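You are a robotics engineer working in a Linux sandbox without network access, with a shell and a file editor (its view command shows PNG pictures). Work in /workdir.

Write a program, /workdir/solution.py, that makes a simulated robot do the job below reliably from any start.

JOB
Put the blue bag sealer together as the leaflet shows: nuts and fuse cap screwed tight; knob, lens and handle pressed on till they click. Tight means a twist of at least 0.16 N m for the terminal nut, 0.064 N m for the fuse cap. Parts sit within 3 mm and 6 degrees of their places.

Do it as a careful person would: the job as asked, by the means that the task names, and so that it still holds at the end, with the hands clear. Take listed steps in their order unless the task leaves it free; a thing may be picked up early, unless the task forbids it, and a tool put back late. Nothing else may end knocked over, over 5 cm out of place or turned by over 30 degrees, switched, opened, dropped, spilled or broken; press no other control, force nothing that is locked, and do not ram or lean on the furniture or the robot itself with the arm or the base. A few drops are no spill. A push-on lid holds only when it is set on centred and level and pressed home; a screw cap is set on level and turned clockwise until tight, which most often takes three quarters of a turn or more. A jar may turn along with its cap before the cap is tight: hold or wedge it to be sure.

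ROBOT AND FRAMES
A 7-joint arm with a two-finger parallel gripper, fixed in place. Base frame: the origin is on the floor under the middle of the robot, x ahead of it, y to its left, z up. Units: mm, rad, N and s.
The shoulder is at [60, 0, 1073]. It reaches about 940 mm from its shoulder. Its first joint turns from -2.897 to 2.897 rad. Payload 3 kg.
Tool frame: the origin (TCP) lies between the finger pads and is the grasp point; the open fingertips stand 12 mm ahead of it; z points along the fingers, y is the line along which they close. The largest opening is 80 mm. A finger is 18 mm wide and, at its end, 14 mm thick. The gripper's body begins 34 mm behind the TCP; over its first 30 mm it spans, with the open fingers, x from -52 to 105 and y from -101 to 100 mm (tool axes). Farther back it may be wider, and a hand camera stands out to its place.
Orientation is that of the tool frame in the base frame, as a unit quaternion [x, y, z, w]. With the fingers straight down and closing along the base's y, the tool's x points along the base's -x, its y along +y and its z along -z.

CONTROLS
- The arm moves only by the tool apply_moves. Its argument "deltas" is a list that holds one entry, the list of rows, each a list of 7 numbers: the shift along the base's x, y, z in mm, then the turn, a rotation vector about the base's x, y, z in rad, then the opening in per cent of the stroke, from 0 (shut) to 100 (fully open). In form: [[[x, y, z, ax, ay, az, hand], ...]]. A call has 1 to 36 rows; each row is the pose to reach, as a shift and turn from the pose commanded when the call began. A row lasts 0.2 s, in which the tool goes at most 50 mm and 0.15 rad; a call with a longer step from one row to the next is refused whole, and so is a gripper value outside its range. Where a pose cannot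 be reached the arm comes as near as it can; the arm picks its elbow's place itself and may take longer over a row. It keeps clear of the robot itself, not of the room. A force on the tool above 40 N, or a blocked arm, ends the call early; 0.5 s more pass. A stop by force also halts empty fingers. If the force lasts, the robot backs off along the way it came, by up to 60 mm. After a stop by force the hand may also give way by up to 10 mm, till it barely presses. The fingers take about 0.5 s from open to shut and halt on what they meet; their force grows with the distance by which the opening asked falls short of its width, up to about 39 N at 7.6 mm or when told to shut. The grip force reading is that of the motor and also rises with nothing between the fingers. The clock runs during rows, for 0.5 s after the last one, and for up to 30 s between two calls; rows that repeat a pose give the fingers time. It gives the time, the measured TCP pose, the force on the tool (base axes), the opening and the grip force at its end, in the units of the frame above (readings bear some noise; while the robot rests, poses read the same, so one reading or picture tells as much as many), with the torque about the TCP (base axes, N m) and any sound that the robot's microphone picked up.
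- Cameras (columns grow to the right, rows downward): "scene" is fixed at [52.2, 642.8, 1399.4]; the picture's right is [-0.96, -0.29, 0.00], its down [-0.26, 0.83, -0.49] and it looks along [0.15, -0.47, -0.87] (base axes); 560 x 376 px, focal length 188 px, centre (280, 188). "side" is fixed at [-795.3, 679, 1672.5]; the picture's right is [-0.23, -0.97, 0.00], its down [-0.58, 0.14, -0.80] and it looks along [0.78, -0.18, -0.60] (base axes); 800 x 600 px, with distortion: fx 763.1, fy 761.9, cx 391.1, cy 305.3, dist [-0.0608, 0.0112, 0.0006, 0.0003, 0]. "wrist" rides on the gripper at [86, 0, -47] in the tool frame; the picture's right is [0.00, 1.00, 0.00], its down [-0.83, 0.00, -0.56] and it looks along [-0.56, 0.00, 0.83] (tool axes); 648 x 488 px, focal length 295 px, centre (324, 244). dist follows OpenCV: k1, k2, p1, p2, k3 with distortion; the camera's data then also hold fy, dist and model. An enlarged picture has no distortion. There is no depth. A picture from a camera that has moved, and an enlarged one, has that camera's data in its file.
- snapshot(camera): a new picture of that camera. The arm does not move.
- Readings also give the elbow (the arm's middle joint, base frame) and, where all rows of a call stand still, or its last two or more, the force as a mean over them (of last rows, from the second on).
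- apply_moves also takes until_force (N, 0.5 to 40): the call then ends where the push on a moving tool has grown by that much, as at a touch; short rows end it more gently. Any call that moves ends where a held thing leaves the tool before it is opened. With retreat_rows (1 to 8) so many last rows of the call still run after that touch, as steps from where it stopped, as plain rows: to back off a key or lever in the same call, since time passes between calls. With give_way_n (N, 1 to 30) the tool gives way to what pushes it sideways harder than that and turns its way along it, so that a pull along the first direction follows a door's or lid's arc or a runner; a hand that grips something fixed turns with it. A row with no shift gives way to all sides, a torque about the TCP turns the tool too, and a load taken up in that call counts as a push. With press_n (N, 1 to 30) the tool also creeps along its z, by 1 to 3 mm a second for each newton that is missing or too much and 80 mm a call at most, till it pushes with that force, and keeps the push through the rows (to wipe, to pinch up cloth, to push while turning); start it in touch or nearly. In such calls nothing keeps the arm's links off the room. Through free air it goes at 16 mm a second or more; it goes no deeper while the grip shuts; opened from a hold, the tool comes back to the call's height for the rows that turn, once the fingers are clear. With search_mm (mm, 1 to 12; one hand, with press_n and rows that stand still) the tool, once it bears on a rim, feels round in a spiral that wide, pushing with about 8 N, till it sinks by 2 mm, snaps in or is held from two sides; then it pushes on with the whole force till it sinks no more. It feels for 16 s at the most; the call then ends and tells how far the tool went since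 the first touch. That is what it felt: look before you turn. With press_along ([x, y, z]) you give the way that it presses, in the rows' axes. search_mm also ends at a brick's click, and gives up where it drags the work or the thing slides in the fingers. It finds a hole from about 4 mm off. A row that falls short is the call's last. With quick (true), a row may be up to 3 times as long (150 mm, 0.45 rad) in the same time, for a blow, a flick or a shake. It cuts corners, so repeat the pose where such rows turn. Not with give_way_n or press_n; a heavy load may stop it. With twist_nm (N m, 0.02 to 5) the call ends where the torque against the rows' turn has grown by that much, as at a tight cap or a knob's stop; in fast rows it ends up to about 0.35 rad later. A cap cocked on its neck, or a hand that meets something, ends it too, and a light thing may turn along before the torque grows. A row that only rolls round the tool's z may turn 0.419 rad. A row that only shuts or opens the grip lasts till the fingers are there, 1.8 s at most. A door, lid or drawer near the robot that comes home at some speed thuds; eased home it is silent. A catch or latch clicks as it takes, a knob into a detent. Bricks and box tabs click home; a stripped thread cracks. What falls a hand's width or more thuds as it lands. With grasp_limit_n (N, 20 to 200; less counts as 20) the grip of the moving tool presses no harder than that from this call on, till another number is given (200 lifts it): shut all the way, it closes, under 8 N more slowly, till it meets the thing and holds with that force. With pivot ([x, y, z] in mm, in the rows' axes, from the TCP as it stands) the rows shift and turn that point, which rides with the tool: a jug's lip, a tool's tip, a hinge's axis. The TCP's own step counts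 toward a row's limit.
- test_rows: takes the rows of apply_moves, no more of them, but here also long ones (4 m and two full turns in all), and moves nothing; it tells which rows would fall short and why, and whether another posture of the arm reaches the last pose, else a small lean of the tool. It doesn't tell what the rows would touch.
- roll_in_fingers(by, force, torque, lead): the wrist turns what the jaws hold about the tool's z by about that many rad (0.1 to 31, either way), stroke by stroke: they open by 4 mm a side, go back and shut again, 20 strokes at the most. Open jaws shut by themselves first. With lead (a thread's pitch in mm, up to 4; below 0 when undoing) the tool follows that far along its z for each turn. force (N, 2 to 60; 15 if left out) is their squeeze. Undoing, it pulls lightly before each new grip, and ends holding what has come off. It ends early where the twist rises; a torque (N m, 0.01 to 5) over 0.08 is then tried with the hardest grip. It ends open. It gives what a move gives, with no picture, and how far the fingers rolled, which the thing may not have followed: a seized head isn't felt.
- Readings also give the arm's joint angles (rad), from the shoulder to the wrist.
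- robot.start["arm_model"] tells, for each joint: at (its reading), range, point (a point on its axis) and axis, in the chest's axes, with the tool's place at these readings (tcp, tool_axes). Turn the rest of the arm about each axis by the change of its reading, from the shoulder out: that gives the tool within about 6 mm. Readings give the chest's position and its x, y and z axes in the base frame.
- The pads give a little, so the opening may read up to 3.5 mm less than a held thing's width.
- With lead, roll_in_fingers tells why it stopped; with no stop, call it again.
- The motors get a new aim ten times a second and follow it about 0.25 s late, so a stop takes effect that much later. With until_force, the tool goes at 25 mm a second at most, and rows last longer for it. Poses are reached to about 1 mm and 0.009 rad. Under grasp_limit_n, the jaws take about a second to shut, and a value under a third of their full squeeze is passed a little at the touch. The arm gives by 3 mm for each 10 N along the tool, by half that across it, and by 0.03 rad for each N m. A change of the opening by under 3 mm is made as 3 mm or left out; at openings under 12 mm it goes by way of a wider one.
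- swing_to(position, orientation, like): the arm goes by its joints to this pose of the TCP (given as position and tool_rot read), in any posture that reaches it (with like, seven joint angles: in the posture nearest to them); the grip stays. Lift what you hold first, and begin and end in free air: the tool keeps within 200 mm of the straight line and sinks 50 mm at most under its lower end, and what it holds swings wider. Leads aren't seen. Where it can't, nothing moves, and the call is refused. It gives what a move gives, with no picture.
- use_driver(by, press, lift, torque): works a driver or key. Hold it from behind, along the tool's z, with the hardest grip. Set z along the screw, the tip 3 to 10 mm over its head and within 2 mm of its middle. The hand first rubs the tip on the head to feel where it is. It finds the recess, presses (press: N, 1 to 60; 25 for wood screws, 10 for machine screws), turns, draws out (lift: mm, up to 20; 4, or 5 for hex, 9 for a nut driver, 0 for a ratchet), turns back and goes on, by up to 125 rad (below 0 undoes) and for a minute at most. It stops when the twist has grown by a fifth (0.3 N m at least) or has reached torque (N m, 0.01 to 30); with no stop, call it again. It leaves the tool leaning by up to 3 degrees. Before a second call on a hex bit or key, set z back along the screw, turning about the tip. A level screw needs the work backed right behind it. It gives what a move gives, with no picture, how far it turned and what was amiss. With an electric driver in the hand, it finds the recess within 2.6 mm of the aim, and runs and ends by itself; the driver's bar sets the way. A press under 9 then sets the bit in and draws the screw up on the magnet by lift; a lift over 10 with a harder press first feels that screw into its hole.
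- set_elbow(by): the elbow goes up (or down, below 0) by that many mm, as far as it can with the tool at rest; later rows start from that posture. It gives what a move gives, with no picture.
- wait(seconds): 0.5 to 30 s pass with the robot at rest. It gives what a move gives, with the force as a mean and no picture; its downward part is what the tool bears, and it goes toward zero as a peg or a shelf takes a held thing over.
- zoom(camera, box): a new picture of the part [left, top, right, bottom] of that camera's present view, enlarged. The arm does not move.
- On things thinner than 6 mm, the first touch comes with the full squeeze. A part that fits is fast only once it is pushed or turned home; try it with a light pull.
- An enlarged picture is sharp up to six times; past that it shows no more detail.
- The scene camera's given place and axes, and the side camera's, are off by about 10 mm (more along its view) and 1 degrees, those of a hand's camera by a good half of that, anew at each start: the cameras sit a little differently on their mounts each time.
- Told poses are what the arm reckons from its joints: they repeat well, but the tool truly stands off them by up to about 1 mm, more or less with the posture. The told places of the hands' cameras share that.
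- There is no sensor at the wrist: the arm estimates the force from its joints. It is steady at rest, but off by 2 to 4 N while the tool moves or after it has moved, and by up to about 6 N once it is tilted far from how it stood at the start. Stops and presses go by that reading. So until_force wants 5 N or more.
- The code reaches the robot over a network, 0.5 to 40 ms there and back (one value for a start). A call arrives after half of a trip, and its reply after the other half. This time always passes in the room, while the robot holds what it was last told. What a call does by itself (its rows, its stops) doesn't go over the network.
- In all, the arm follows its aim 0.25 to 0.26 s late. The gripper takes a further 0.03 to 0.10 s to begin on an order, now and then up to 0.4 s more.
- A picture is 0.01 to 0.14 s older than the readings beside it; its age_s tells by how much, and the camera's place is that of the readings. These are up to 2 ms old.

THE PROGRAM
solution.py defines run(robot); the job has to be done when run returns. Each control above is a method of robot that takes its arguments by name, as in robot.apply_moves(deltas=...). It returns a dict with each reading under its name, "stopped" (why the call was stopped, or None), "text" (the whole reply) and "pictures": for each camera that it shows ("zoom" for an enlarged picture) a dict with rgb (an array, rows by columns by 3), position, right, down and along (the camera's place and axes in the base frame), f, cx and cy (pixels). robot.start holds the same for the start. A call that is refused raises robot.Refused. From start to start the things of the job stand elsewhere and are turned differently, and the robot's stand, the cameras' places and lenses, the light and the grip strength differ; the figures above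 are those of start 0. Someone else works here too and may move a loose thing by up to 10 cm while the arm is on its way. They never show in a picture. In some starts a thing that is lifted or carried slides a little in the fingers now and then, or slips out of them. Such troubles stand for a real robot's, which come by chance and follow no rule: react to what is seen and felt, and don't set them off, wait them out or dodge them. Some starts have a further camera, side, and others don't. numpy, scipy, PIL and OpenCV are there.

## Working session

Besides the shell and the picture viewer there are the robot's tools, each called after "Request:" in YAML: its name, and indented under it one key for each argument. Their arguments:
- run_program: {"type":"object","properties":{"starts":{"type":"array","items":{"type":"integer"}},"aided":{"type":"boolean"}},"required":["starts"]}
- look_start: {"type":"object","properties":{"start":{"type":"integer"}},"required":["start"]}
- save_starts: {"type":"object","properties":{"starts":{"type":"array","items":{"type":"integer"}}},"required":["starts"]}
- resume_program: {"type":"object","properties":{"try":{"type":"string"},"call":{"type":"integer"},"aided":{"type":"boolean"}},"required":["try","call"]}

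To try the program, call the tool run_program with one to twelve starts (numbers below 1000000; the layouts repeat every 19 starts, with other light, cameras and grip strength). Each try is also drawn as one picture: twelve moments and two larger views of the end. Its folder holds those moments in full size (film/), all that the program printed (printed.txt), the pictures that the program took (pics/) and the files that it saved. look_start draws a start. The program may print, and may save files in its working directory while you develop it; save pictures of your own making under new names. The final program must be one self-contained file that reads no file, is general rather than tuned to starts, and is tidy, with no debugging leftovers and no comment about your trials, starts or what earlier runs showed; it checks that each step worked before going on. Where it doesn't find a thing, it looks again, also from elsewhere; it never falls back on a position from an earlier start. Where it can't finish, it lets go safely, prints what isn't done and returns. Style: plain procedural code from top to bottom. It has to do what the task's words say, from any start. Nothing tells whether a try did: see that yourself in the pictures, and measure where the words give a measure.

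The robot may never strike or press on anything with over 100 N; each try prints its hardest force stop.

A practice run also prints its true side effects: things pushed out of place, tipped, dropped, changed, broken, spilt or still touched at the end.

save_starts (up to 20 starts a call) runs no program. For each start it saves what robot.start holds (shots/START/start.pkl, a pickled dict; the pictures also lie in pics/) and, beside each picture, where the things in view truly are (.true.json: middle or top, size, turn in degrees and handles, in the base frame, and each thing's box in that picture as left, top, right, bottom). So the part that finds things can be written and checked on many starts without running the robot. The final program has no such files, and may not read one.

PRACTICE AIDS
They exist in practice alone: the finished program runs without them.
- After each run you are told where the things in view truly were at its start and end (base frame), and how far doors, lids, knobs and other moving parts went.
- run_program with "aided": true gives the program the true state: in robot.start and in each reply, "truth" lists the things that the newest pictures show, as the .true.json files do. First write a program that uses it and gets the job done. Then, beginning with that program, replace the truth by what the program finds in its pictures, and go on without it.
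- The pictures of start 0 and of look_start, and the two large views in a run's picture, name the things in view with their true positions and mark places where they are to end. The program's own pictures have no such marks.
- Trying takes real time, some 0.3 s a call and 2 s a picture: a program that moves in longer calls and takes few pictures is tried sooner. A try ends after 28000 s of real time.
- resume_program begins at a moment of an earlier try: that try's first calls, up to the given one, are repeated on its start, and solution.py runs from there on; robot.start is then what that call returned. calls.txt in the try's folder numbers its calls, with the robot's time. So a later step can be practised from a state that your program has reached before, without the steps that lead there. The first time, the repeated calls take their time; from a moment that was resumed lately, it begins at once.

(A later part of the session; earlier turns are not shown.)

```bash
cd /workdir && cat src/55_grips.py src/60_fetch.py
```

```text
# ---------------------------------------------------------------- choosing a grip

# How each part is gripped: its width there, the TCP's place in its frame, how far the fingertips then reach down
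# its sides, and the places along it between which the grip may shift.
GRIPS = {
    "bar": (22, (30, 0, 14), 6, (-90, 90)), "element": (6, (30, 0, 8.3), 4.7, (-90, 90)),
    "cover": (28.4, (30, 0, 10), 11.7, (-80, 80)), "rail": (13, (30, 0, 16), 5, (-70, 70)),
    "arm": (36, (20, 0, 31), 15, (10, 30)), "nut": (23, (0, 0, 15.5), 9.5, None), "fuse": (6.2, (0, 0, 32), 12, None),
    "cap": (23.3, (0, 0, 22), 14, None), "knob": (25, (0, 0, 15), 12, None), "lens": (17, (0, 0, 15), 10, None),
    "pin": (16, (0, -3, 3), 9, None), "handle": (46, (0, 0, 17), 11, None),
}
ROOM, CLASH = 10.0, 60.0
PIVOT = pose((0, 0, 7))
LEANS, PITCHES = (0, -0.08, -0.16, -0.24, 0.12, 0.24), (-0.53, -0.3, 0, 0.3, 0.6, 0.9)
ROLLS = {roll: pose(turn=(roll, 0, 0)) for roll in (0, -0.12, 0.12, -0.22, 0.22, -0.32, 0.32)}
ATTITUDES = np.array([hand_pose((0, 0, 0), 0, pitch) @ pose(turn=(roll, 0, 0))
                      for pitch, roll in grid_of(np.arange(-16, 25), np.arange(-28, 29)) * 0.05])
HEADROOM = np.array([-lowest_point(attitude, 30) for attitude in ATTITUDES])


def slant_of(name, up):
    """How far a part is from lying as it does in the sealer, given the vertical in its own frame."""
    if name == "pin":
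        return np.arcsin(np.clip(np.abs(up[..., 1]), 0, 1))
    return np.arccos(np.clip(np.abs(up[..., 2]) if name in REVERSIBLE else up[..., 2], -1, 1))


def upside_down(part):
    """Whether it is the cover on its back, from where the hand alone can't turn it far enough."""
    return part["name"] == "cover" and part["pose"][2, 2] < -0.7


def symmetries(name):
    """The motions after which a part is the same."""
    turns = [level_pose((0, 0, 0), turn) for turn in np.arange(0, 6.2, PERIODS[name] or np.pi / 12)]
    return turns + [flipped(name, T) for T in turns if name in REVERSIBLE]


def pinches(name):
    """The places to pinch a part: a cost, the hand's pose in the part's frame, the width and the fingertips' reach."""
    width, place, overlap, span = GRIPS[name]
    if span:
        return [(0.05 * abs(along - place[0]) + cost, hand_pose((along, 0, place[2]), heading), width, overlap)
                for along in np.arange(span[0], span[1] + 1, 10)
                for cost, heading in ((0, np.pi), (20, 0))[:1 + (name == "arm")]]
    if name == "pin":
        return [(0, hand_pose(place, np.pi / 2), width, overlap), (8, hand_pose(place, -np.pi / 2), width, overlap)]
    if name == "handle":
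        return [(0, hand_pose(place, 0), width, overlap), (5, hand_pose(place, np.pi / 2), 72, overlap)]
    return [(0.4 * lower, hand_pose(place - lower * UP, 0), width, overlap + lower)
            for lower in ((0, 5, 10) if name == "fuse" else (0,))]


def side_pinches(name):
    """Further places to pinch a part that has to be tipped over."""
    width, _, overlap, span = GRIPS[name]
    if name == "pin":
        return [(0, pose(turn=(-np.pi / 2, 0, 0)) @ hand_pose((0, 0, 62), heading), 6, 10) for heading in (1.57, -1.57)]
    if name == "element":
        return [(abs(along) - 110, hand_pose((along, 0, 8.3), 0), 16, overlap) for along in (-122, -116, -110, 110, 116, 122)]
    if not span:
        return []
    low, high = 15 * (name == "arm"), FACES[name][1]
    sides = [(np.pi / 2, width, high - low), (-np.pi / 2, width, high - low), (np.pi, high - low, width)]
    return [(0.05 * abs(along), pose((along, 0, (low + high) / 2), (turn, 0, 0))
             @ hand_pose((0, 0, depth / 2 + FINGERTIP - min(overlap, 8)), heading), across, min(overlap, 8))
            for along in np.arange(-span[1], span[1] + 1, 20) for turn, depth, across in sides for heading in (0, np.pi)]


def pinch_variants(name, overlap, leans):
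    """Ways to lean and shift the hand on a pinch: a cost, the lean, the change of pose and how deep the pads bite."""
    contact, variants = np.outer(np.arange(FINGERTIP - overlap, 20), UP), []
    lifts = np.arange(0, 5 if name == "arm" else 11, 1 if name in ("fuse", "lens") else 2)
    for lean, lift, aside in grid_of(leans, lifts, (0,) if PERIODS[name] else (0, -3, 3)):
        change = PIVOT @ pose(turn=(0, lean, 0)) @ inverse(PIVOT) @ pose((aside, 0, -lift))
        x, _, z = apply(inverse(change), contact).T
        variants.append((1.5 * lift + 0.8 * abs(aside), lean, change, np.minimum(9 - np.abs(x), FINGERTIP - z).max()))
    return [variant for variant in variants if variant[3] > 1.4]


def grip_choices(job, part, places, most_lean, most_roll, price):
    """The ways to grip the part, the cheapest first: a cost, the hand's pose in the part's frame, the part's pose in the
    hand once the fingers have shut and squared it, its width and the hand's roll. Price tells the cost of the latter pose."""
    name, usual, choices = part["name"], yaw_of(job["case"]) + np.pi / 2 + 0.4, []
    for cost, pinch, width, overlap in places:
        for same in symmetries(name):
            hand = part["pose"] @ same @ pinch
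            plumb = np.arctan2(-hand[2, 0], -hand[2, 2])
            leans = [lean for lean in np.r_[LEANS, wrap(plumb + np.array(PITCHES))]
                     if abs(lean) <= most_lean and -0.6 < wrap(lean - plumb) < 1 and abs(hand[2, 1]) < 0.6]
            for extra, lean, change, bite in pinch_variants(name, overlap, leans):
                held = inverse(pinch @ change)
                extra += cost + price(held) + 1.5 * abs(wrap(heading_of(hand) - usual)) + 4 * abs(wrap(lean - plumb))
                choices += [(extra + 35 * abs(roll) + 4 * max(0, 4 - bite + abs(roll) * width / 2),
                             same @ pinch @ change @ rolled, held, width, roll) for roll, rolled in ROLLS.items()
                            if not roll or abs(roll) <= most_roll and abs(lean) < 0.3 and bite - abs(roll) * width / 2 > 2]
    return sorted(choices, key=lambda choice: choice[0])


def best_attitude(name, held, slant):
    """The cost of letting a part go so that it comes to lie better than at that slant, and the hand's attitude for it."""
    tipping = np.arctan2(*np.ptp(BODIES[name][:, 1:], axis=0))
    limit = (tipping if slant < np.pi - tipping else np.pi - tipping) - 0.15
    ups = ATTITUDES[:, 2, :3] @ held[:3, :3]
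    slants = slant_of(name, ups)
    costs = 25 * slants + 200 * (slants > limit) + HEADROOM + 300 * np.abs(ups[:, 0]) * (name in LONG)
    return costs.min(), ATTITUDES[costs.argmin()]


def seat_for(job, part, held):
    """The part's seat, turned in the way that suits the hand best among those that fit."""
    seat = job["case"] @ part["seat"]
    period = PERIODS[part["name"]]
    turn = wrap(yaw_of(job["case"]) + part["heading"] + part["swing"] - heading_of(seat @ inverse(held)))
    return seat @ pose(turn=(0, 0, period * np.round(turn / period) if period else turn))


def crowding(job, hand, width, points):
    """The cost of the hand coming close to things; it is high where it would touch them."""
    opening = min(STROKE, width + ROOM)
    if not within_reach(hand) or lowest_point(hand, opening) < job["case"][2, 3] + 0.3:
        return np.inf
    gap = clearance(hand, opening, points, width - 4)
    return 2 * max(0.0, 3 - gap) + CLASH * (gap < 0.3)


def crowding_at_seat(job, part, held, width, points):
    """The cost of the hand coming close to things at the seat, and the swing from its usual heading that helps most."""
    costs = []
    for swing in np.arange(-4, 5) * np.pi / 6 if held[2, 2] > -0.9 and not PERIODS[part["name"]] else [0.0]:
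        hand = raised(seat_for(job, dict(part, swing=swing), held) @ inverse(held), stop_distance(part, held) + 0.5)
        depth = np.clip(-0.2 - clearance(hand, width + 6, points, width - 4), 0, 4) if within_reach(hand) else np.inf
        costs.append((20 * depth + abs(swing), swing))
    return min(costs)


def choose_grip(job, part):
    """The best way to grip the part: the hand's pose in the part's frame ("hand"), the part's pose in the hand ("held"),
    its width, the most that the fingers may read on it ("widest"), whether the hand stays clear of other things,
    whether the part can go straight to its seat or has to be set down first, and the swing at the seat.
    None if the hand can't get at the part."""
    name, points, best = part["name"], obstacles(job, part), {"cost": np.inf}
    here, there = (around(points, T[:3, 3], 215 if name in LONG else 170) for T in (part["pose"], job["case"] @ part["seat"]))
    slant, free_lean = slant_of(name, part["pose"][2, :3]), 0.3 if name in (*LONG, "pin") else np.pi
    limits = {"arm": (0.1, 0.0), "fuse": (1.25, 0.12)}.get(name, (min(free_lean, 0.5), 0.12))
    detour = 20 + 8 * part["set_downs"]
    plans = [(True, pinches(name), *limits, lambda held: 22 * np.arccos(-held[2, 2])),
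             (False, pinches(name) + side_pinches(name), free_lean, 1, lambda held: detour + best_attitude(name, held, slant)[0])]
    if upside_down(part):
        ends = [place for place in side_pinches(name) if abs(place[1][0, 3]) > 70]
        plans = [(False, ends, 1.0, 0.0, lambda held: 90 + unit(apply(held, MIDDLES[name])) @ (30, 0, -30))]
    for direct, *plan in plans:
        for cost, hand, held, width, roll in grip_choices(job, part, *plan) if best["cost"] > 35 else []:
            if cost > best["cost"]:
                break
            crowd = crowding(job, part["pose"] @ hand, width, here)
            extra, swing = crowding_at_seat(job, part, held, width, there) if direct and cost + crowd < best["cost"] else (0, 0.0)
            if cost + crowd + extra < best["cost"]:
                best = {"cost": cost + crowd + extra, "hand": hand, "held": held, "width": width, "clear": crowd < CLASH,
                        "widest": width + 0.6 + 0.5 * width * abs(roll), "direct": direct, "swing": swing}
    return best if "hand" in best else None


def plain_holds(name, T, heading):
    """A few upright poses of the hand on a part that lies at T, each with the part's width."""
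    if PERIODS[name] and slant_of(name, T[2, :3]) < 0.3:
        return [(raised(T @ pinch, 4 if name == "pin" else 2), width) for _, pinch, width, _ in pinches(name)]
    return [(hand_pose(apply(T, MIDDLES[name]) + FINGERTIP * UP, turn) @ pose((aside, 0, 0)), GRIPS[name][0])
            for turn, aside in grid_of(heading + np.arange(0, 6.2, np.pi / 4), (-3, 3))]


def ways_out(job, part, points):
    """The ways to shift a part to where the fingers can get round it: a cost, a frame under the part with its x
    that way, and the shift."""
    name, middle = part["name"], apply(part["pose"], MIDDLES[part["name"]])
    body, ways = apply(part["pose"], BODIES[name]), []
    for heading in yaw_of(part["pose"] if name in LONG else job["case"]) + np.arange(0, 6.2, np.pi / 24):
        frame = level_pose((*middle[:2], body[:, 2].min()), heading)
        own, (x, y, z) = apply(inverse(frame), body), apply(inverse(frame), points).T
        in_the_way = (x > 0) & (np.abs(y) < own[:, 1].max() - 1.5) & (z > 2) & (z < max(6, own[:, 2].max()))
        shift = frame[:3, 0] * min(45.0, x[in_the_way].min(initial=999.0) - own[:, 0].max() - 15)
        if shift @ frame[:3, 0] > 15 and apply(inverse(job["counter"]), middle + shift)[1] > -175:
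            after = min(crowding(job, *hold, points) for hold in plain_holds(name, shifted(part["pose"], shift), heading))
            room = np.hypot(x - np.linalg.norm(shift), y)[z > 2].min(initial=60.0)
            ways += [(after - 0.1 * room, frame, shift)] if after < CLASH else []
    return ways


def behind(own):
    """Poses of the shut fingers that push a part along x, each with a cost and its distance from the part."""
    return [(0.2 * abs(aside) + 5 * abs(pitch), hand_pose((own[:, 0].min() - 13, aside, FINGERTIP + 3), turn, pitch), 4)
            for aside, turn, pitch in grid_of((0, -8, 8), (0, np.pi), (0, -0.15, 0.15, -0.3, 0.3))]


def on_top(own):
    """Like poses that draw a part along by pressing on its top."""
    top = own[own[:, 2] > own[:, 2].max() - 1.5]
    return [(0.2 * np.hypot(x, y), hand_pose(top.mean(axis=0) + (x, y, FINGERTIP - 2), turn), 0)
            for x, y, turn in grid_of(np.linspace(-1, 1, 5) * (0.3 * np.ptp(top[:, 0]) + 3), (-6, 0, 6), np.arange(8) * np.pi / 4)]


def choose_shove(job, part):
    """The best way to move a part out of a tight place with the shut fingers: the hand's pose to begin with,
    its distance from the part, and the part's shift. None if there is no such way."""
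    body = apply(part["pose"], BODIES[part["name"]])
    points = around(obstacles(job, part), body.mean(axis=0), 220)
    ways, choices = sorted(ways_out(job, part, points), key=lambda way: way[0])[:12], []
    for touches in (behind, on_top):
        for cost, frame, shift in ways if not choices else []:
            for extra, touch, slack in touches(apply(inverse(frame), body)):
                hand = frame @ touch
                gap = min(clearance(shifted(hand, share * shift), 0, points) for share in (0, 0.5, 1))
                if gap > 0.5 - 2 * (touches is on_top) and within_reach(hand):
                    choices.append((cost + extra - 2 * min(gap, 3) + abs(wrist_angle(hand)), hand, slack, shift))
    return min(choices, key=lambda choice: choice[0])[1:] if choices else None


# ---------------------------------------------------------------- fetching a part and setting it down

# The hinge pin's head overhangs its rests, so a jolt tips it like this.
PIN_TIPPED = pose((0, 20, 0), (0.3, 0, 0)) @ pose((0, -20, 0))


def screens_for(job, part):
    """The shapes that may hide some of the part."""
    stand = named(job, "stand")["pose"]
    screens = [(SHAPES["case"], job["case"])] + fitted_shapes(job)
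    return screens + ([(SHAPES["stand"], stand)] if part["name"] == "fuse" and stand is not None else [])


def lose(part, place):
    """Notes that the part has to be looked for, round that place first."""
    part["pose"], part["last"] = None, place


def doubt(part):
    """Notes that the part is not where it was taken to be."""
    part["missed"].append(part["pose"][:3, 3])
    lose(part, part["pose"][:3, 3])


def look_closely(job, part, views):
    """Takes one more view of a loose part and corrects its pose; returns whether it is still there."""
    views.append(take_view(job))
    screens, guesses = screens_for(job, part), [(part["pose"], (0, 0, 0)), (part["pose"], (6, 6, 2))]
    if part["name"] == "pin" and part["pose"][2, 1] < 0.1:
        guesses.append((part["pose"] @ PIN_TIPPED, (6, 6, 2)))
    T, sure = max((pin_down(part["name"], guess, views, span, screens=screens) for guess, span in guesses),
                  key=lambda found: found[1])
    _, still = pin_down(part["name"], T, views[-1:], (0, 0, 0), 0.0, screens)
    found_twice = any(np.linalg.norm(place - part["pose"][:3, 3]) < 4 for place in part["missed"])
    faint = found_twice or FACES[part["name"]][0] == "black" and part["last"] is not None
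    if min(sure, still) < (0.6 if faint else 0.8) * SURE:
        return False
    part["pose"] = T
    return True


def look_from_above(job, part, hand, height, views):
    """Looks at the part with the open hand upright, that far over its pose; returns whether the part is there."""
    above = hand_pose(hand[:3, 3] + height * UP, heading_of(hand))
    above = above if within_reach(above) else raised(hand, height)
    job["opening"] = 100.0
    travel(job, clear_height(job, above, STROKE, obstacles(job, None)))
    return look_closely(job, part, views)


def feel_way(job, target, pace):
    """Goes to the target until the hand touches something; returns how far short of it the hand stays."""
    for _ in range(2):
        move(job, target, pace=pace, until_force=TOUCH)
        short = np.linalg.norm(tool_pose(job)[:3, 3] - target[:3, 3])
        if short < 1.5:
            break
    return short


def let_go(job):
    set_opening(job, job["reading"]["width"] + 8)
    back = backed(tool_pose(job), 22)
    move(job, back, raised(back, 23), pace=10)
    set_opening(job, STROKE)
    job["held"] = None


def close_in(job, hand, opening):
    """Brings the fingers round a part; returns whether nothing was in their way."""
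    job["opening"] = 100 * opening / STROKE
    near = clear_height(job, backed(hand, 28), opening, obstacles(job, None), MARGIN / 2)
    if near[2, 2] > -0.95:
        travel(job, near)
    else:
        move(job, near, pace=8)
    return feel_way(job, hand, 5) < 3.5


def shove(job, part):
    """Moves a part out of a tight place, if there is a way; returns whether there is."""
    way = choose_shove(job, part)
    if way is None:
        return False
    hand, slack, shift = way
    if close_in(job, hand, 0):
        move(job, shifted(tool_pose(job), shift + slack * unit(shift) - 0.7 * UP), pace=3, until_force=1.5 * TOUCH)
        part["pose"] = shifted(part["pose"], (tool_pose(job) - hand)[:3, 3] * (1, 1, 0) - slack * unit(shift))
        move(job, shifted(tool_pose(job), 2 * UP - slack * unit(shift)))
    move(job, backed(tool_pose(job), 40), pace=10)
    return True


def size_up(job, part):
    """Looks at the part twice on the way down; returns the grip for it, or None if it is not there to be taken."""
    views, grip = [], None
    for height in (135, 45):
        grip = choose_grip(job, part)
        if grip is None or not look_from_above(job, part, part["pose"] @ grip["hand"], height, views):
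            doubt(part)
            return None
    return grip


def grip_part(job, part):
    """Takes hold of the part, or makes room round it first. Returns whether it is in the fingers."""
    grip = size_up(job, part)
    if grip is None or not grip["clear"] and (part["name"] not in LONG or job["bumps"]) and shove(job, part):
        return False
    hand, width, opening = part["pose"] @ grip["hand"], grip["width"], min(STROKE, grip["width"] + ROOM)
    part.update(home=part["home"] if "home" in part else part["pose"], direct=grip["direct"], swing=grip["swing"])
    if close_in(job, hand, opening):
        shut = set_opening(job, 0, grasp_limit_n=200)
        if width - 4.5 < shut < grip["widest"]:
            job["held"], job["width"] = grip["held"], min(shut, width)
            job["held"][[0, 2], 3] += (inverse(tool_pose(job)) @ hand)[[0, 2], 3]
            return True
    if job["reading"]["width"] > width:
        job["bumps"].append(apply(tool_pose(job), grid_of((-6, 6), (-opening / 2 - 7, opening / 2 + 7), [FINGERTIP])))
    else:
        doubt(part)
    job["opening"] = 100 * opening / STROKE
    let_go(job)
    return False


def see_held(job, part, view):
    """Corrects where the part sits in the fingers, in which it may have slid; returns whether it shows there."""
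    name, start, screens = part["name"], view["tool"] @ job["held"], screens_for(job, part)
    closing = np.abs(job["held"][1, :3]) > 0.7
    freedom = np.r_[np.where(closing, 0.3, 1.0), np.where(closing, 0.02, 0.004) * telling_turns(name)]
    if not PERIODS[name]:
        freedom = np.array([1, 1, 0.5, 0.005, 0.005, 0])
    tilts = np.outer(np.linspace(-0.24, 0.24, 17), (0, 1, 0))
    slid = scan(SHAPES[name], start, [view], (3 * (name in LONG), 0, 9), 1.0, tilts, screens, view["tool"])
    T, share = fit_near_or_far(SHAPES[name], start, slid, view, freedom, screens, 0.8)
    if share > 0.35:
        job["held"] = inverse(view["tool"]) @ T
    return share > 0.25 and holding(job)


def tray_stays(job, part):
    """Raises the held part a little; returns whether the knob tray clearly stays where it is."""
    shape, tray, view = SHAPES["tray"], named(job, "tray"), take_view(job)
    near = scan(shape, tray["pose"], [view], (12, 12, 0), 1.5, np.outer(np.linspace(-0.08, 0.08, 9), UP))
    before, _ = fit(shape, near, [view], (2, 2, 1, 0.02, 0.02, 0.01))
    tray["pose"] = level_pose((*before[:2, 3], job["case"][2, 3]), yaw_of(before))
    move(job, raised(tool_pose(job), 12), pace=3)
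    view, edge = take_view(job), apply(inverse(before), tool_pose(job)[:3, 3]) * (1, 1, 0)
    edge *= np.abs(edge) == np.abs(edge).max()
    tipped = before @ pose(-edge, 6 * np.cross(edge, UP) / (edge @ edge)) @ pose(edge)
    still, *lifted = (fit(shape, T, [view], (1, 1, 0.3, 0.003, 0.003, 0.005))[1] for T in (before, tipped, raised(before, 12)))
    see_held(job, part, view)
    return still > max(lifted) + 0.12


def ease_off_rim(job, part):
    """Holds a part that is jammed on the knob tray's rim up a little, until the tray's own weight has drawn the rim out."""
    start = tool_pose(job)
    for _ in range(12):
        part["jammed"] = not tray_stays(job, part)
        if not part["jammed"] or not holding(job):
            return
        underside = apply(tool_pose(job) @ job["held"], BODIES[part["name"]])[:, 2].min()
        move(job, raised(tool_pose(job), job["case"][2, 3] + RIM + 1 - underside), pace=3)
        for _ in range(6):
            command(job, "wait", seconds=30)
    feel_way(job, start, 3)
    let_go(job)
    raise Trouble(f"the {part['label']} is stuck to the tray")


def lift(job, part):
    """Lifts the gripped part clear; returns whether it has come along."""
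    tray, rim = named(job, "tray")["pose"], BODIES["tray"][BODIES["tray"][:, 2] > RIM - 1]
    if tray is not None and (part["jammed"] or len(around(apply(tray, rim), part["pose"][:3, 3], job["width"] / 2 - 5))):
        ease_off_rim(job, part)
    move(job, clear_with_load(job, part, tool_pose(job), obstacles(job, part)), pace=6)
    return see_held(job, part, take_view(job))


def free_spots(job, part, points):
    """Poses from which an upright hand can take the part up, each with a cost, the best first: where it first lay,
    elsewhere on its tray, and on the counter before the case, off which round things may roll."""
    name, body = part["name"], BODIES[part["name"]]
    _, pinch, width, _ = min(pinches(name), key=lambda place: place[0])
    tray = named(job, "rack" if HOMES[name] == STRIP_TRAY else "tray")["pose"]
    on_tray = grid_of([0], np.arange(-80, 81, 20), [12]) if name in LONG else grid_of(*[np.arange(-60, 61, 30)] * 2, [4])
    places = [(4, tray @ pose(place)) for place in on_tray if tray is not None and name != "arm"]
    places += [(6 + 0.01 * abs(x) + 12 * (not PERIODS[name]), job["counter"] @ pose((x, y, 0)))
               for x, y in grid_of(np.arange(-300, 301, 20), (-157, -130, -100))]
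    spots = [(crowding(job, part["home"] @ pinch, width, points), part["home"])]
    for cost, place in places:
        T, nearby = raised(place, -body[:, 2].min()), around(points, place[:3, 3], 260)
        standing = apply(inverse(T), nearby[nearby[:, 2] > place[2, 3] + 2.5]) - MIDDLES[name]
        if not (np.abs(standing[:, :2]) < np.ptp(body, axis=0)[:2] / 2 + MARGIN).all(axis=1).any():
            spots.append((cost + crowding(job, T @ pinch, width, nearby), T))
    return sorted(spots, key=lambda spot: spot[0])


def vault(held, spot, sunk=0.0):
    """The hand's poses that swing a cover, held upside down by one end, from standing on its other end down on to the spot.
    The hand comes upright on the way, so the cover turns between the pads; its foot, that much sunk, is drawn along a little."""
    pinch, shares = apply(inverse(held), PIVOT[:3, 3]), np.linspace(0, 1, 35)
    foot = np.array([-95 * np.sign(pinch[0]), 0, 0])
    covers = [spot @ pose(foot * (1.1 - 0.25 * share) - sunk * (1 - share ** 2) * UP,
                          (0, np.sign(foot[0]) * (np.pi / 2 - 1.5 * share), 0)) @ pose(-foot) for share in shares]
    first = covers[0] @ inverse(held)
    hands = [first @ pose(turn=(0, share ** 1.5 * np.arctan2(-first[2, 0], -first[2, 2]), 0)) for share in shares]
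    return [shifted(hand, apply(cover, pinch) - apply(hand, PIVOT[:3, 3])) for hand, cover in zip(hands, covers)]


def turn_over(job, part):
    """Lays the cover, which is held upside down by one end, down the right way up; with no room for that, it goes back."""
    points = obstacles(job, part)
    for spot in [free @ pose(turn=turn * UP) for _, free in free_spots(job, part, points) for turn in (0, np.pi)]:
        hands = vault(job["held"], spot)
        if all(within_reach(hand) and clearance(hand, job["width"], points) > 1 for hand in hands[::4]):
            if transport(job, part, hands[0]) and feel_way(job, raised(hands[0], -15), 3) < 25:
                follow(job, vault(job["held"], spot, (hands[0] - tool_pose(job))[2, 3] + 2), until_force=3 * TOUCH)
                job["held"] = inverse(tool_pose(job)) @ spot
            return
    feel_way(job, at_height(job, tool_pose(job), FINGERTIP), 3)


def set_down(job, part):
    """Sets the held part down, as nearly the right way up as the hand can turn it.
    Returns the pose that it then has, or None if it is yet to tip over."""
    name, points = part["name"], obstacles(job, part)
    attitude, choices = best_attitude(name, job["held"], slant_of(name, part["pose"][2, :3]))[1], []
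    for crowd, spot in free_spots(job, part, points):
        if choices and crowd >= min(choice[0] for choice in choices):
            break
        for turn in np.arange(0, 6.2, np.pi if name in LONG else np.pi / 6):
            hand = level_pose((0, 0, 0), yaw_of(spot) - yaw_of(attitude @ job["held"]) + turn) @ attitude
            place = apply(spot, MIDDLES[name]) - apply(hand @ job["held"], MIDDLES[name])
            place[2] = apply(spot, BODIES[name])[:, 2].min() - apply(hand @ job["held"], BODIES[name])[:, 2].min()
            hand = clear_height(job, shifted(hand, place), job["width"] + ROOM, points, 1.0)
            cost = hand[2, 3] - place[2] + 2 * abs(wrist_angle(hand) - wrist_angle(tool_pose(job))) + 500 * (not within_reach(hand))
            choices.append((crowd + cost, hand, spot @ pose(MIDDLES[name], turn * UP) @ pose(-MIDDLES[name])))
    _, hand, resting = min(choices, key=lambda choice: choice[0])
    part["set_downs"] += 1
    there = transport(job, part, hand) and feel_way(job, hand, 3) < 10
    return resting if there and holding(job) and slant_of(name, (hand @ job["held"])[2, :3]) < 0.3 else None


def give_up_hold(job, part):
    """Sets the part down if it is still in the fingers, and lets go."""
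    part["pose"] = (turn_over if upside_down(part) else set_down)(job, part) if holding(job) else None
    part["last"] = apply(tool_pose(job) @ job["held"], MIDDLES[part["name"]])
    let_go(job)
```

```bash
cd /workdir && cat src/70_fitting.py src/36_hunting.py
```

```text
# ---------------------------------------------------------------- fitting a part

FORWARD = np.array([0.0, -1.0, 0.0])
ALONG, ACROSS = np.pi, np.pi / 2

# The side that each part comes from, its distance from its seat where it is lined up, and how near it has to come
# to where the hand stops to have found its way in.
APPROACHES = {
    "bar": (UP, 24, 3), "element": (UP, 17, 2.5), "nut": (UP, 14, 8.5), "cover": (UP, 13, 3),
    "rail": (UP, 16, 2), "fuse": (UP, 22, 4.5), "cap": (UP, 29, 5.5), "knob": (UP, 15, 6.5),
    "lens": (UP, 14, 6.5), "arm": (UP, 45, 12), "pin": (FORWARD, 61, 2), "handle": (UP, 14, 4.5),
}

# How low over a part's seat the fingertips can go; the part settles the rest of the way when it is let go.
FLOORS = {"bar": 0.8, "element": 1.5, "cover": 0.0, "rail": 12.2, "fuse": 18.6}

# The arm hides the case below it, so the case is looked at from beside the arm's seat.
ARM_LOOKOUT = np.array([0.0, -70.0, 0.0])

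# How far from its seat a part may seem to be and still sit right; most have 2.6 mm.
SEATED = {"bar": 4.0, "element": 4.5, "arm": 3.5}

# Threads: their pitch and the twist that they are turned to, a little over the one asked for.
THREADS = {"nut": (1.0, 0.19), "cap": (1.5, 0.085)}
CLICKING = ("knob", "lens", "handle")


def stop_distance(part, held):
    """How far from its seat the held part is where the hand stops."""
    tips = apply(inverse(held), grid_of((-8, 8), [0], [FINGERTIP]))
    return max(-0.5, FLOORS.get(part["name"], -np.inf) - tips[:, 2].min())


def hand_for(job, part, offset):
    """The hand's pose that has the held part at the offset from its seat (in the case's axes)."""
    return shifted(seat_for(job, part, job["held"]), job["case"][:3, :3] @ offset) @ inverse(job["held"])


def off_seat(job, part, T):
    """How far a pose of the part is from its seat, in the case's axes."""
    return apply(inverse(job["case"] @ part["seat"]), T[:3, 3])


def see_arm(job, view, screens):
    """Corrects the pose of the fitted arm, which can swing a little on its pin."""
    arm, hinge = named(job, "arm"), job["case"] @ pose((HINGE_X, STRIP_Y, HINGE_Z))
    swings = np.outer(np.linspace(-0.02, 0.02, 11), UP)
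    swung = scan(SHAPES["arm"], job["case"] @ arm["seat"], [view], (1, 1, 0), 1.0, swings, screens, hinge)
    arm["pose"], _ = fit_near_or_far(SHAPES["arm"], arm["pose"], swung, view, (0.3, 1, 0.3, 0.001, 0.001, 0.007), screens)


def see_work(job, part):
    """Looks at the held part and at the case; returns whether the case shows."""
    view = take_view(job)
    see_held(job, part, view)
    in_hand = [(SHAPES[part["name"]], view["tool"] @ job["held"])]
    case = see_case(job, view, in_hand)
    if part["name"] == "handle" and case:
        see_arm(job, view, in_hand)
    return case


def seat_shift(job, part):
    """How far the tab for the handle stands off its place, since the arm has some play on its pin."""
    if part["name"] != "handle":
        return np.zeros(3)
    return off_seat(job, part, named(job, "arm")["pose"] @ pose((TAB_X, 0, 0))) * (1, 1, 0)


def gap_between(name, first, second):
    """The greatest distance between like points of a part in two poses."""
    return np.linalg.norm(apply(first, BODIES[name]) - apply(second, BODIES[name]), axis=1).max()


def line_up(job, part, offset):
    """Brings the held part, by sight, to the offset from its seat. Returns whether it is still held."""
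    for _ in range(4):
        move(job, hand_for(job, part, offset + seat_shift(job, part)), pace=10, until_force=2 * TOUCH)
        if not holding(job):
            return False
        if part["name"] == "arm":
            see_held(job, part, take_view(job))
        else:
            see_work(job, part)
        wanted = hand_for(job, part, offset + seat_shift(job, part))
        if gap_between(part["name"], tool_pose(job) @ job["held"], wanted @ job["held"]) < (0.7 if part["name"] in LONG else 1.0):
            break
    return holding(job)


def carry(job, part):
    """Carries the lifted part to above its seat, and looks for the case if that does not show there.
    Returns whether the part is still held."""
    side, hover, _ = APPROACHES[part["name"]]
    offset = side * hover + ARM_LOOKOUT * (part["name"] == "arm")
    if not transport(job, part, hand_for(job, part, offset)):
        return False
    if see_work(job, part) or not holding(job):
        return holding(job)
    look_for_case(job, [(SHAPES[part["name"]], job["held"])])
    return transport(job, part, hand_for(job, part, offset))


def weave_arm_in(job, part):
    """Lowers the arm's hinge end into the bracket while swaying it from side to side, since the fit is close."""
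    heights = np.arange(43, 32, -0.5)
    sways = 2.0 * np.sin(np.arange(len(heights)) * np.pi / 3)
    follow(job, [hand_for(job, part, (0, sway, height)) for sway, height in zip(sways, heights)], until_force=2 * TOUCH)


def outward_of(rail):
    """The way from the strip to the rail's seat, in the case's axes."""
    return unit(rail["seat"][:3, 3] - (STRIP_X, STRIP_Y, DECK))


def set_on(job, part):
    """Lines the held part up and feels it into its place. Returns whether it went in."""
    side, hover, inside = APPROACHES[part["name"]]
    across = np.array([(1, 0, 0), np.cross(side, (1, 0, 0))])
    for dither in np.array([(0, 0), (0, 0), (0, 0.8), (0, -0.8), (0.8, 0), (-0.8, 0)]) @ across:
        if not line_up(job, part, side * hover + dither):
            return False
        if part["name"] == "arm":
            weave_arm_in(job, part)
        stop = stop_distance(part, job["held"])
        feel_way(job, hand_for(job, part, side * stop + dither + seat_shift(job, part)), 2.5)
        see_held(job, part, take_view(job))
        if not holding(job):
            return False
        if off_seat(job, part, tool_pose(job) @ job["held"]) @ side < stop + inside:
            if part["name"] == "rail":
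                feel_way(job, hand_for(job, part, side * stop + 0.5 * outward_of(part)), 2.5)
            return True
    move(job, hand_for(job, part, side * hover), pace=10)
    return False


def see_at_seat(job, part):
    """Looks for the part on or just over its seat. Returns how far it is from sitting right, in mm."""
    view, shape = take_view(job), SHAPES[part["name"]]
    if not see_case(job, view, [(shape, job["case"] @ part["seat"])]):
        return None
    seat, screens = job["case"] @ part["seat"], screens_for(job, part)
    tilts = grid_of([0], np.linspace(-0.12, 0.12, 13), np.linspace(-0.05, 0.05, 5) if part["name"] in LONG else [0])
    perched = scan(shape, raised(seat, 8), [view], (6, 6, 10), 1.5, tilts, screens)
    freedom = (2, 2, 2, 0.01, 0.02, 0.02 * bool(PERIODS[part["name"]]))
    T, share = fit_near_or_far(shape, seat, perched, view, freedom, screens)
    if part["name"] == "cover":
        over, over_share = pin_down("cover", flipped("cover", raised(seat, 8)), [view], (4, 4, 0), 0.03, screens)
        T, share = (over, over_share) if over_share > max(0.55, share - 0.15) else (T, share)
    if share * min(1.0, colour_share(part["name"], T, [view]) / 0.2) < (0.2 if FACES[part["name"]][0] == "black" else 0.45):
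        lose(part, seat[:3, 3])
        return np.inf
    part["pose"] = T
    return gap_between(part["name"], T, seat)


def wring(job, part):
    """Gives the part two last strokes with a hard grip, which end with the fingers slipping on it."""
    start = hand_pose(tool_pose(job)[:3, 3], yaw_of(job["case"]) + np.pi / 2 + 0.9)
    for _ in range(2):
        move(job, start)
        set_opening(job, 0, grasp_limit_n=38)
        stay(job, 3)
        move(job, start @ pose(turn=(0, 0, 1.5)), turn_pace=0.1)
        set_opening(job, GRIPS[part["name"]][0] + ROOM, grasp_limit_n=200)


def screw_tight(job, part):
    """Turns the part down its thread. Returns whether it is down and has stood the twist twice."""
    pitch, twist = THREADS[part["name"]]
    wrung = False
    for _ in range(7):
        rolled = command(job, "roll_in_fingers", by=3.0 if wrung else 5 * np.pi, force=20, torque=twist, lead=pitch)
        job["opening"] = 100 * rolled["width"] / STROKE
        move(job, hand_pose(tool_pose(job)[:3, 3], yaw_of(job["case"]) + np.pi / 2 + 0.3))
        if see_at_seat(job, part) is None or part["pose"] is None or not on_its_post(job, part):
            return False
        height = max(0.0, off_seat(job, part, part["pose"])[2])
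        place = apply(job["case"] @ part["seat"], np.add(GRIPS[part["name"]][1], height * UP))
        move(job, hand_pose(place, heading_of(tool_pose(job))), pace=3, until_force=TOUCH)
        if height < 1.2 and (rolled["stopped"] or wrung):
            wring(job, part)
            if wrung:
                return True
            wrung = True
    return False


def push_till_click(job, forces):
    """Pushes down with each of the forces in turn until a click has been heard."""
    for force in forces:
        if job["clicked"]:
            return
        start = tool_pose(job)
        bottom = raised(start, -3 - 0.3 * force)
        if not follow(job, path_between(start, bottom, 0.6, 0.1) + [bottom] + path_between(bottom, start, 4, 0.1),
                      until_force=force):
            move(job, start, pace=3)


def press_home(job, part):
    """Presses the part on, first in the fingers and then with their tips. Returns whether it clicked."""
    top = apply(tool_pose(job) @ job["held"], (0, 0, FACES[part["name"]][1]))
    push_till_click(job, (18, 28))
    if not job["clicked"]:
        let_go(job)
        set_opening(job, 0)
        feel_way(job, hand_pose(top + (FINGERTIP - 3) * UP, heading_of(tool_pose(job))), 3)
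        push_till_click(job, (25, 34))
    return job["clicked"]


def look_at_seat(job, part, turn):
    """Looks down at the part's seat with open fingers; returns how far the part is from sitting right."""
    heading, height = (ACROSS, 90) if part["name"] in LONG else (part["heading"], 50)
    for _ in range(2):
        place = apply(job["case"] @ part["seat"], GRIPS[part["name"]][1]) + height * UP
        travel(job, hand_pose(place, yaw_of(job["case"]) + heading + turn))
        gap = see_at_seat(job, part)
        if gap is not None:
            return gap
        look_for_case(job)
    raise Trouble("the sealer's case does not show clearly")


def inspect(job, part):
    """Whether the part sits on its seat; in doubt it is looked at from a second side."""
    return any(look_at_seat(job, part, turn) < SEATED.get(part["name"], 2.6) for turn in (0.0, 0.4))


def centre_arm(job):
    """Shuts the fingers round the handle, over its place, since the arm's free end may have swung aside on its pin."""
    handle = named(job, "handle")
    for _ in range(3):
        if close_in(job, job["case"] @ handle["seat"] @ hand_pose(GRIPS["handle"][1], ALONG), STROKE - ROOM):
            set_opening(job, 0)
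        let_go(job)
        view = take_view(job)
        see_case(job, view)
        see_arm(job, view, [(SHAPES["handle"], handle["pose"])])
        if abs(seat_shift(job, handle)[1]) < 1.8:
            return
    raise Trouble("the pressure arm does not stay over the strip")


def settle_rail(job, part):
    """Strokes the strip cover away from a rail that has caught on it, and presses the rail down with the fingertips."""
    outward = job["case"][:3, :3] @ outward_of(part)
    cover = shifted(job["case"] @ hand_pose((STRIP_X, STRIP_Y, DECK + 10 + FINGERTIP), ACROSS), -outward)
    rail = shifted(cover, 26 * outward)
    job["opening"] = 0.0
    travel(job, raised(cover, 25))
    feel_way(job, raised(cover, -0.5), 2.5)
    move(job, shifted(tool_pose(job), -3 * outward - 0.5 * UP), pace=1)
    move(job, raised(tool_pose(job), 20), raised(rail, 20), pace=10)
    feel_way(job, rail, 2.5)
    let_go(job)


def on_its_post(job, part):
    """Whether a part that is screwed or pressed on stands where only that is left to do."""
    x, y, z = off_seat(job, part, part["pose"]) - seat_shift(job, part)
    return part["name"] in (*THREADS, *CLICKING) and np.hypot(x, y) < 3 and z < APPROACHES[part["name"]][2] + 0.5


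def fit_part(job, part):
    """Fetches the part and fits it, trying again when it is lost or does not sit right."""
    name, job["bumps"] = part["name"], []
    for _ in range(10):
        if part["pose"] is None:
            look_for(job, part)
        if not grip_part(job, part):
            continue
        fast, job["clicked"] = name not in (*THREADS, *CLICKING), False
        if on_its_post(job, part) or lift(job, part) and part["direct"] and carry(job, part) and set_on(job, part):
            if not fast and tool_pose(job)[2, 2] < -0.998:
                fast = screw_tight(job, part) if name in THREADS else press_home(job, part)
            let_go(job)
        else:
            give_up_hold(job, part)
            if np.hypot(*off_seat(job, part, pose(part["last"]))[:2]) > 30:
                continue
        if fast and name in CLICKING:
            part.update(done=True, pose=job["case"] @ part["seat"])
            return
        seated = inspect(job, part)
        if not seated and name == "rail":
            settle_rail(job, part)
            seated = inspect(job, part)
        if seated and fast:
            part["done"] = True
            return
    raise Trouble(f"the {part['label']} does not sit right")


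# ---------------------------------------------------------------- finding a part that may lie any way up

MAP_CELL = 3.0
MAP_LOW, MAP_HIGH = np.array([-800.0, -450.0]), np.array([800.0, 350.0])

# How high and how far back a part can lie, in the case's frame.
HIGHEST, FARTHEST = 125.0, 150.0

# The ways a part can come to rest: its turn, and after how many half turns about the vertical it looks the same.
FLAT, ON_SIDE, ON_BACK, ON_END = (0, 0, 0), (np.pi / 2, 0, 0), (np.pi, 0, 0), (0, np.pi / 2, 0)
ROUND_RESTS = [(FLAT, 0), (ON_END, 2), (ON_BACK, 0)]
RESTS = {
    "bar": [(FLAT, 1), (ON_SIDE, 1)], "rail": [(FLAT, 1), (ON_SIDE, 1)], "element": [(FLAT, 1)],
    "cover": [(FLAT, 1), (ON_SIDE, 2), (ON_BACK, 1)], "fuse": [(FLAT, 0), (ON_END, 1)],
    "nut": ROUND_RESTS, "cap": ROUND_RESTS, "knob": ROUND_RESTS, "lens": ROUND_RESTS,
    "arm": [(FLAT, 2), (ON_SIDE, 2), ((-np.pi / 2, 0, 0), 2)], "pin": [((0, 0, -np.pi / 2), 2), (ON_SIDE, 0)],
    "handle": [(FLAT, 1), (ON_SIDE, 2), (ON_BACK, 1), (ON_END, 2)],
}


def height_map(points, radius):
    """The greatest height of the points (in the case's frame) within the radius of each cell."""
    points = points[((points[:, :2] > MAP_LOW) & (points[:, :2] < MAP_HIGH)).all(axis=1)]
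    columns, rows = np.round((points[:, :2] - MAP_LOW) / MAP_CELL).astype(int).T
    heights = np.zeros(((MAP_HIGH - MAP_LOW) / MAP_CELL).astype(int)[::-1] + 2, np.float32)
    np.maximum.at(heights, (rows, columns), points[:, 2])
    size = 2 * max(1, round(radius / MAP_CELL)) + 1
    return cv2.dilate(heights, cv2.getStructuringElement(cv2.MORPH_ELLIPSE, (size, size)))


def height_at(heights, spots):
    return sample(heights, np.round((spots - MAP_LOW) / MAP_CELL))


def resting_poses(name, rest, yaw, spots, heights):
    """The part's poses with its middle over each of the spots, as it lies on the two highest things under it."""
    body = apply(pose(turn=rest), BODIES[name] - MIDDLES[name])
    half = body[:, 0].max()
    stations = np.linspace(4 - half, half - 4, 2 * int(np.ceil(half / 10))) * (half > 15)
    underside = [body[np.abs(body[:, 0] - station) < 5 + 10 * (half < 15), 2].min() for station in stations]
    needed = height_at(heights, spots[:, None] + np.outer(stations, (np.cos(yaw), np.sin(yaw)))) - underside
    left, right = grid_of(*np.split(np.arange(len(stations)), 2)).T
    slopes = (needed[:, right] - needed[:, left]) / np.maximum(stations[right] - stations[left], 1)
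    levels = needed[:, left] - slopes * stations[left]
    slope = np.take_along_axis(slopes, levels.argmax(axis=1)[:, None], axis=1)
    poses = np.tile(np.eye(4), (len(spots), 1, 1))
    pitched = Rotation.from_rotvec(-np.arctan(slope) * (0, 1, 0)).as_matrix()
    poses[:, :3, :3] = level_pose((0, 0, 0), yaw)[:3, :3] @ pitched @ pose(turn=rest)[:3, :3]
    poses[:, :3, 3] = np.c_[spots, levels.max(axis=1)] - poses[:, :3, :3] @ MIDDLES[name]
    return poses


def rough_scores(name, poses, views, fields, inner):
    """How well each of many like poses has edges where the part has its outline, and its colour inside."""
    edges, colour, weight = 0.0, 0.0, 0.5
    for view, (field, likely) in zip(views, fields):
        eye = apply(inverse(poses[len(poses) // 2]), view["camera"][:3, 3])
        points, ways, _ = outline(SHAPES[name], eye, 3.0)
        shown = np.flatnonzero(~hidden(SHAPES[name], points, eye, -0.12))
        shown = shown[np.linspace(0, len(shown) - 1, min(len(shown), 40)).astype(int)]
        local = (inverse(view["camera"]) @ poses).astype(np.float32).transpose(1, 0, 2).reshape(-1, 4)
        points = np.c_[np.vstack([points[shown], inner]), np.ones(len(shown) + len(inner))]
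        x, y, z = (local @ np.float32(points.T)).reshape(4, len(poses), -1)[:3]
        dx, dy, dz = (local[:, :3] @ np.float32(ways[shown].T)).reshape(4, len(poses), -1)[:3]
        x, y, count = x / np.maximum(z, 1), y / np.maximum(z, 1), len(shown)
        dx, dy = dx - x[:, :count] * dz, dy - y[:, :count] * dz
        columns, rows = (np.float32(view["f"]) * ray + np.float32(centre) for ray, centre in zip((x, y), view["centre"]))
        found = cv2.remap(field, columns[:, :count], rows[:, :count], cv2.INTER_NEAREST)
        along = (found[..., 0] * (dy * dy - dx * dx) - 2 * found[..., 1] * dx * dy) / (dx * dx + dy * dy + 1e-3)
        edges, weight = edges + along.mean(axis=1), weight + found[..., 2].mean(axis=1)
        colour = colour + cv2.remap(likely, columns[:, count:], rows[:, count:], cv2.INTER_NEAREST).mean(axis=1)
    return edges / weight * np.clip(colour / weight / 0.3, 0.1, 1.0)


def likely_rests(name, views, frame, points, centre, radius):
    """The resting poses round the centre (in the frame) that suit the views best, each of them different."""
    cell, inner, found, fields = 4.0 if name in LONG else 2.5, inner_points(name, 12), [], []
    for view in views:
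        scale = view["f"] / np.linalg.norm(view["camera"][:3, 3] - apply(frame, (*centre, 0)))
        field = np.dstack([edge_field(view["tones"], max(1.0, 0.6 * cell * scale)), np.ones_like(view["free"])])
        free = np.float32(view["free"] > 0)
        fields.append((np.float32(field) * free[..., None], likeness(view["colours"], name) * free))
    for rest, period in RESTS[name]:
        half, width, _ = apply(pose(turn=rest), BODIES[name] - MIDDLES[name]).max(axis=0)
        heights = height_map(apply(inverse(frame), points), 3 if name in ("element", "pin") else min(half, width) - 4)
        along, across = (step * np.arange(-(radius // step), radius // step + 1) for step in (max(cell, half / 12), cell))
        grid = grid_of(along, across)
        grid = grid[np.hypot(*grid.T) <= radius]
        for yaw in np.arange(0, period * np.pi + 1e-6, min(0.3, cell / half)):
            poses = resting_poses(name, rest, yaw, centre + grid @ level_pose((0, 0, 0), -yaw)[:2, :2], heights)
            poses = frame @ poses[(poses[:, 1, 3] < FARTHEST) & (poses[:, 2, 3] < HIGHEST) & (np.abs(poses[:, 2, 0]) < 0.5 + abs(rest[1]))]
            scores = rough_scores(name, poses, views, fields, inner) if len(poses) else np.zeros(0)
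            found += [(scores[best], poses[best], rest) for best in np.argsort(-scores)[:3 if period else 30]]
    chosen = []
    for _, T, rest in sorted(found, key=lambda candidate: -candidate[0]):
        middle = apply(T, MIDDLES[name])
        alike = [other for other, its_rest in chosen if its_rest == rest
                 and np.linalg.norm(apply(other, MIDDLES[name]) - middle) < (25 if name in LONG else 8)]
        if all((T[:3, :3] * other[:3, :3]).sum() < 2.9 for other in alike) and len(alike) < 3 and len(chosen) < 16:
            chosen.append((T, rest))
    return [T for T, _ in chosen]


def overlap_share(name, T, others):
    """How much of the part would lie inside the other things (pairs of shape and pose)."""
    inside = np.zeros(1, bool)
    for shape, place in others:
        points = apply(inverse(place) @ T, inner_points(name, 60))
        inside = inside | hidden(shape, points, points + 1e-3, -0.3)
    return inside.mean()


def credit(name, T, views, others):
    """How much a find's score counts: less if it is mostly hidden. A black part's edges are faint, but it has to look dark."""
    shown, whole = (sum(len(seen_edges(view, SHAPES[name], T, 3.0, screens)["points"]) for view in views) for screens in (others, ()))
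    lightest = max(np.median(sample(view["colours"], project(view, apply(T, inner_points(name, 100))))[:, 0]) for view in views)
    return min(1.0, 2 * shown / max(whole, 1)) * (np.clip(-lightest / 0.25, 0.4, 1.3) if FACES[name][0] == "black" else 1.0)


def settle(name, guess, views, screens):
    """Like pin_down, for a part that may be propped up on something."""
    T, sure = pin_down(name, guess, views, (4, 4, 4), 0.04 if name in LONG else 0.15, screens)
    pitch, roll = (0.03, 0.2) if name in LONG else (0.25, 0.25)
    tilts = grid_of(roll * np.arange(-2, 3), pitch * np.arange(-2, 3), [0])
    frame = level_pose(apply(T, MIDDLES[name]), yaw_of(guess) if abs(guess[2, 0]) < 0.9 else 0)
    propped = scan(SHAPES[name], T, views, (4, 4, 6), 2.0, tilts, screens, frame)
    propped, better = pin_down(name, propped, views, (0, 0, 0), 0.0, screens)
    return (propped, better - 0.06) if better - 0.06 > sure else (T, sure)


def way_up(name, T, views, screens):
    """The pose of a part that seems upright, turned over if the faint edges of a nut's collar or the cover's lips show on top."""
    if name not in ("nut", "cover") or T[2, 2] < 0.8:
        return T
    (_, upright), (over, share) = (pin_down(name, guess, views, (4, 4, 8), 0.0, screens) for guess in (T, flipped(name, T)))
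    return over if share > upright - 0.21 and share > SURE else T


def hunt(name, views, frame, points, others, centre, radius, doubts=()):
    """The best pose for the part round the centre, lying on the points and clear of the others; and how sure that is."""
    found = []
    for guess in likely_rests(name, views, frame, points, centre, radius):
        found.append(pin_down(name, guess, views, (4, 4, 4), 0.04 if name in LONG else 0.15, others))

    def merit(candidate):
        T, sure = candidate
        sunk = max(0.0, frame[2, 3] - 3 - apply(T, BODIES[name])[:, 2].min())
        doubted = sum(doubt for place, doubt in doubts if np.linalg.norm(T[:2, 3] - place[:2]) < 12)
        return T, sure * credit(name, T, views, others) - overlap_share(name, T, others) - 0.05 * sunk - doubted

    found = sorted(map(merit, found), key=lambda candidate: -candidate[1])[:4]
    found += [merit(settle(name, T, views, others)) for T, _ in found]
    T, sure = max(found, key=lambda candidate: candidate[1], default=(frame, 0.0))
    return way_up(name, T, views, others), sure
```

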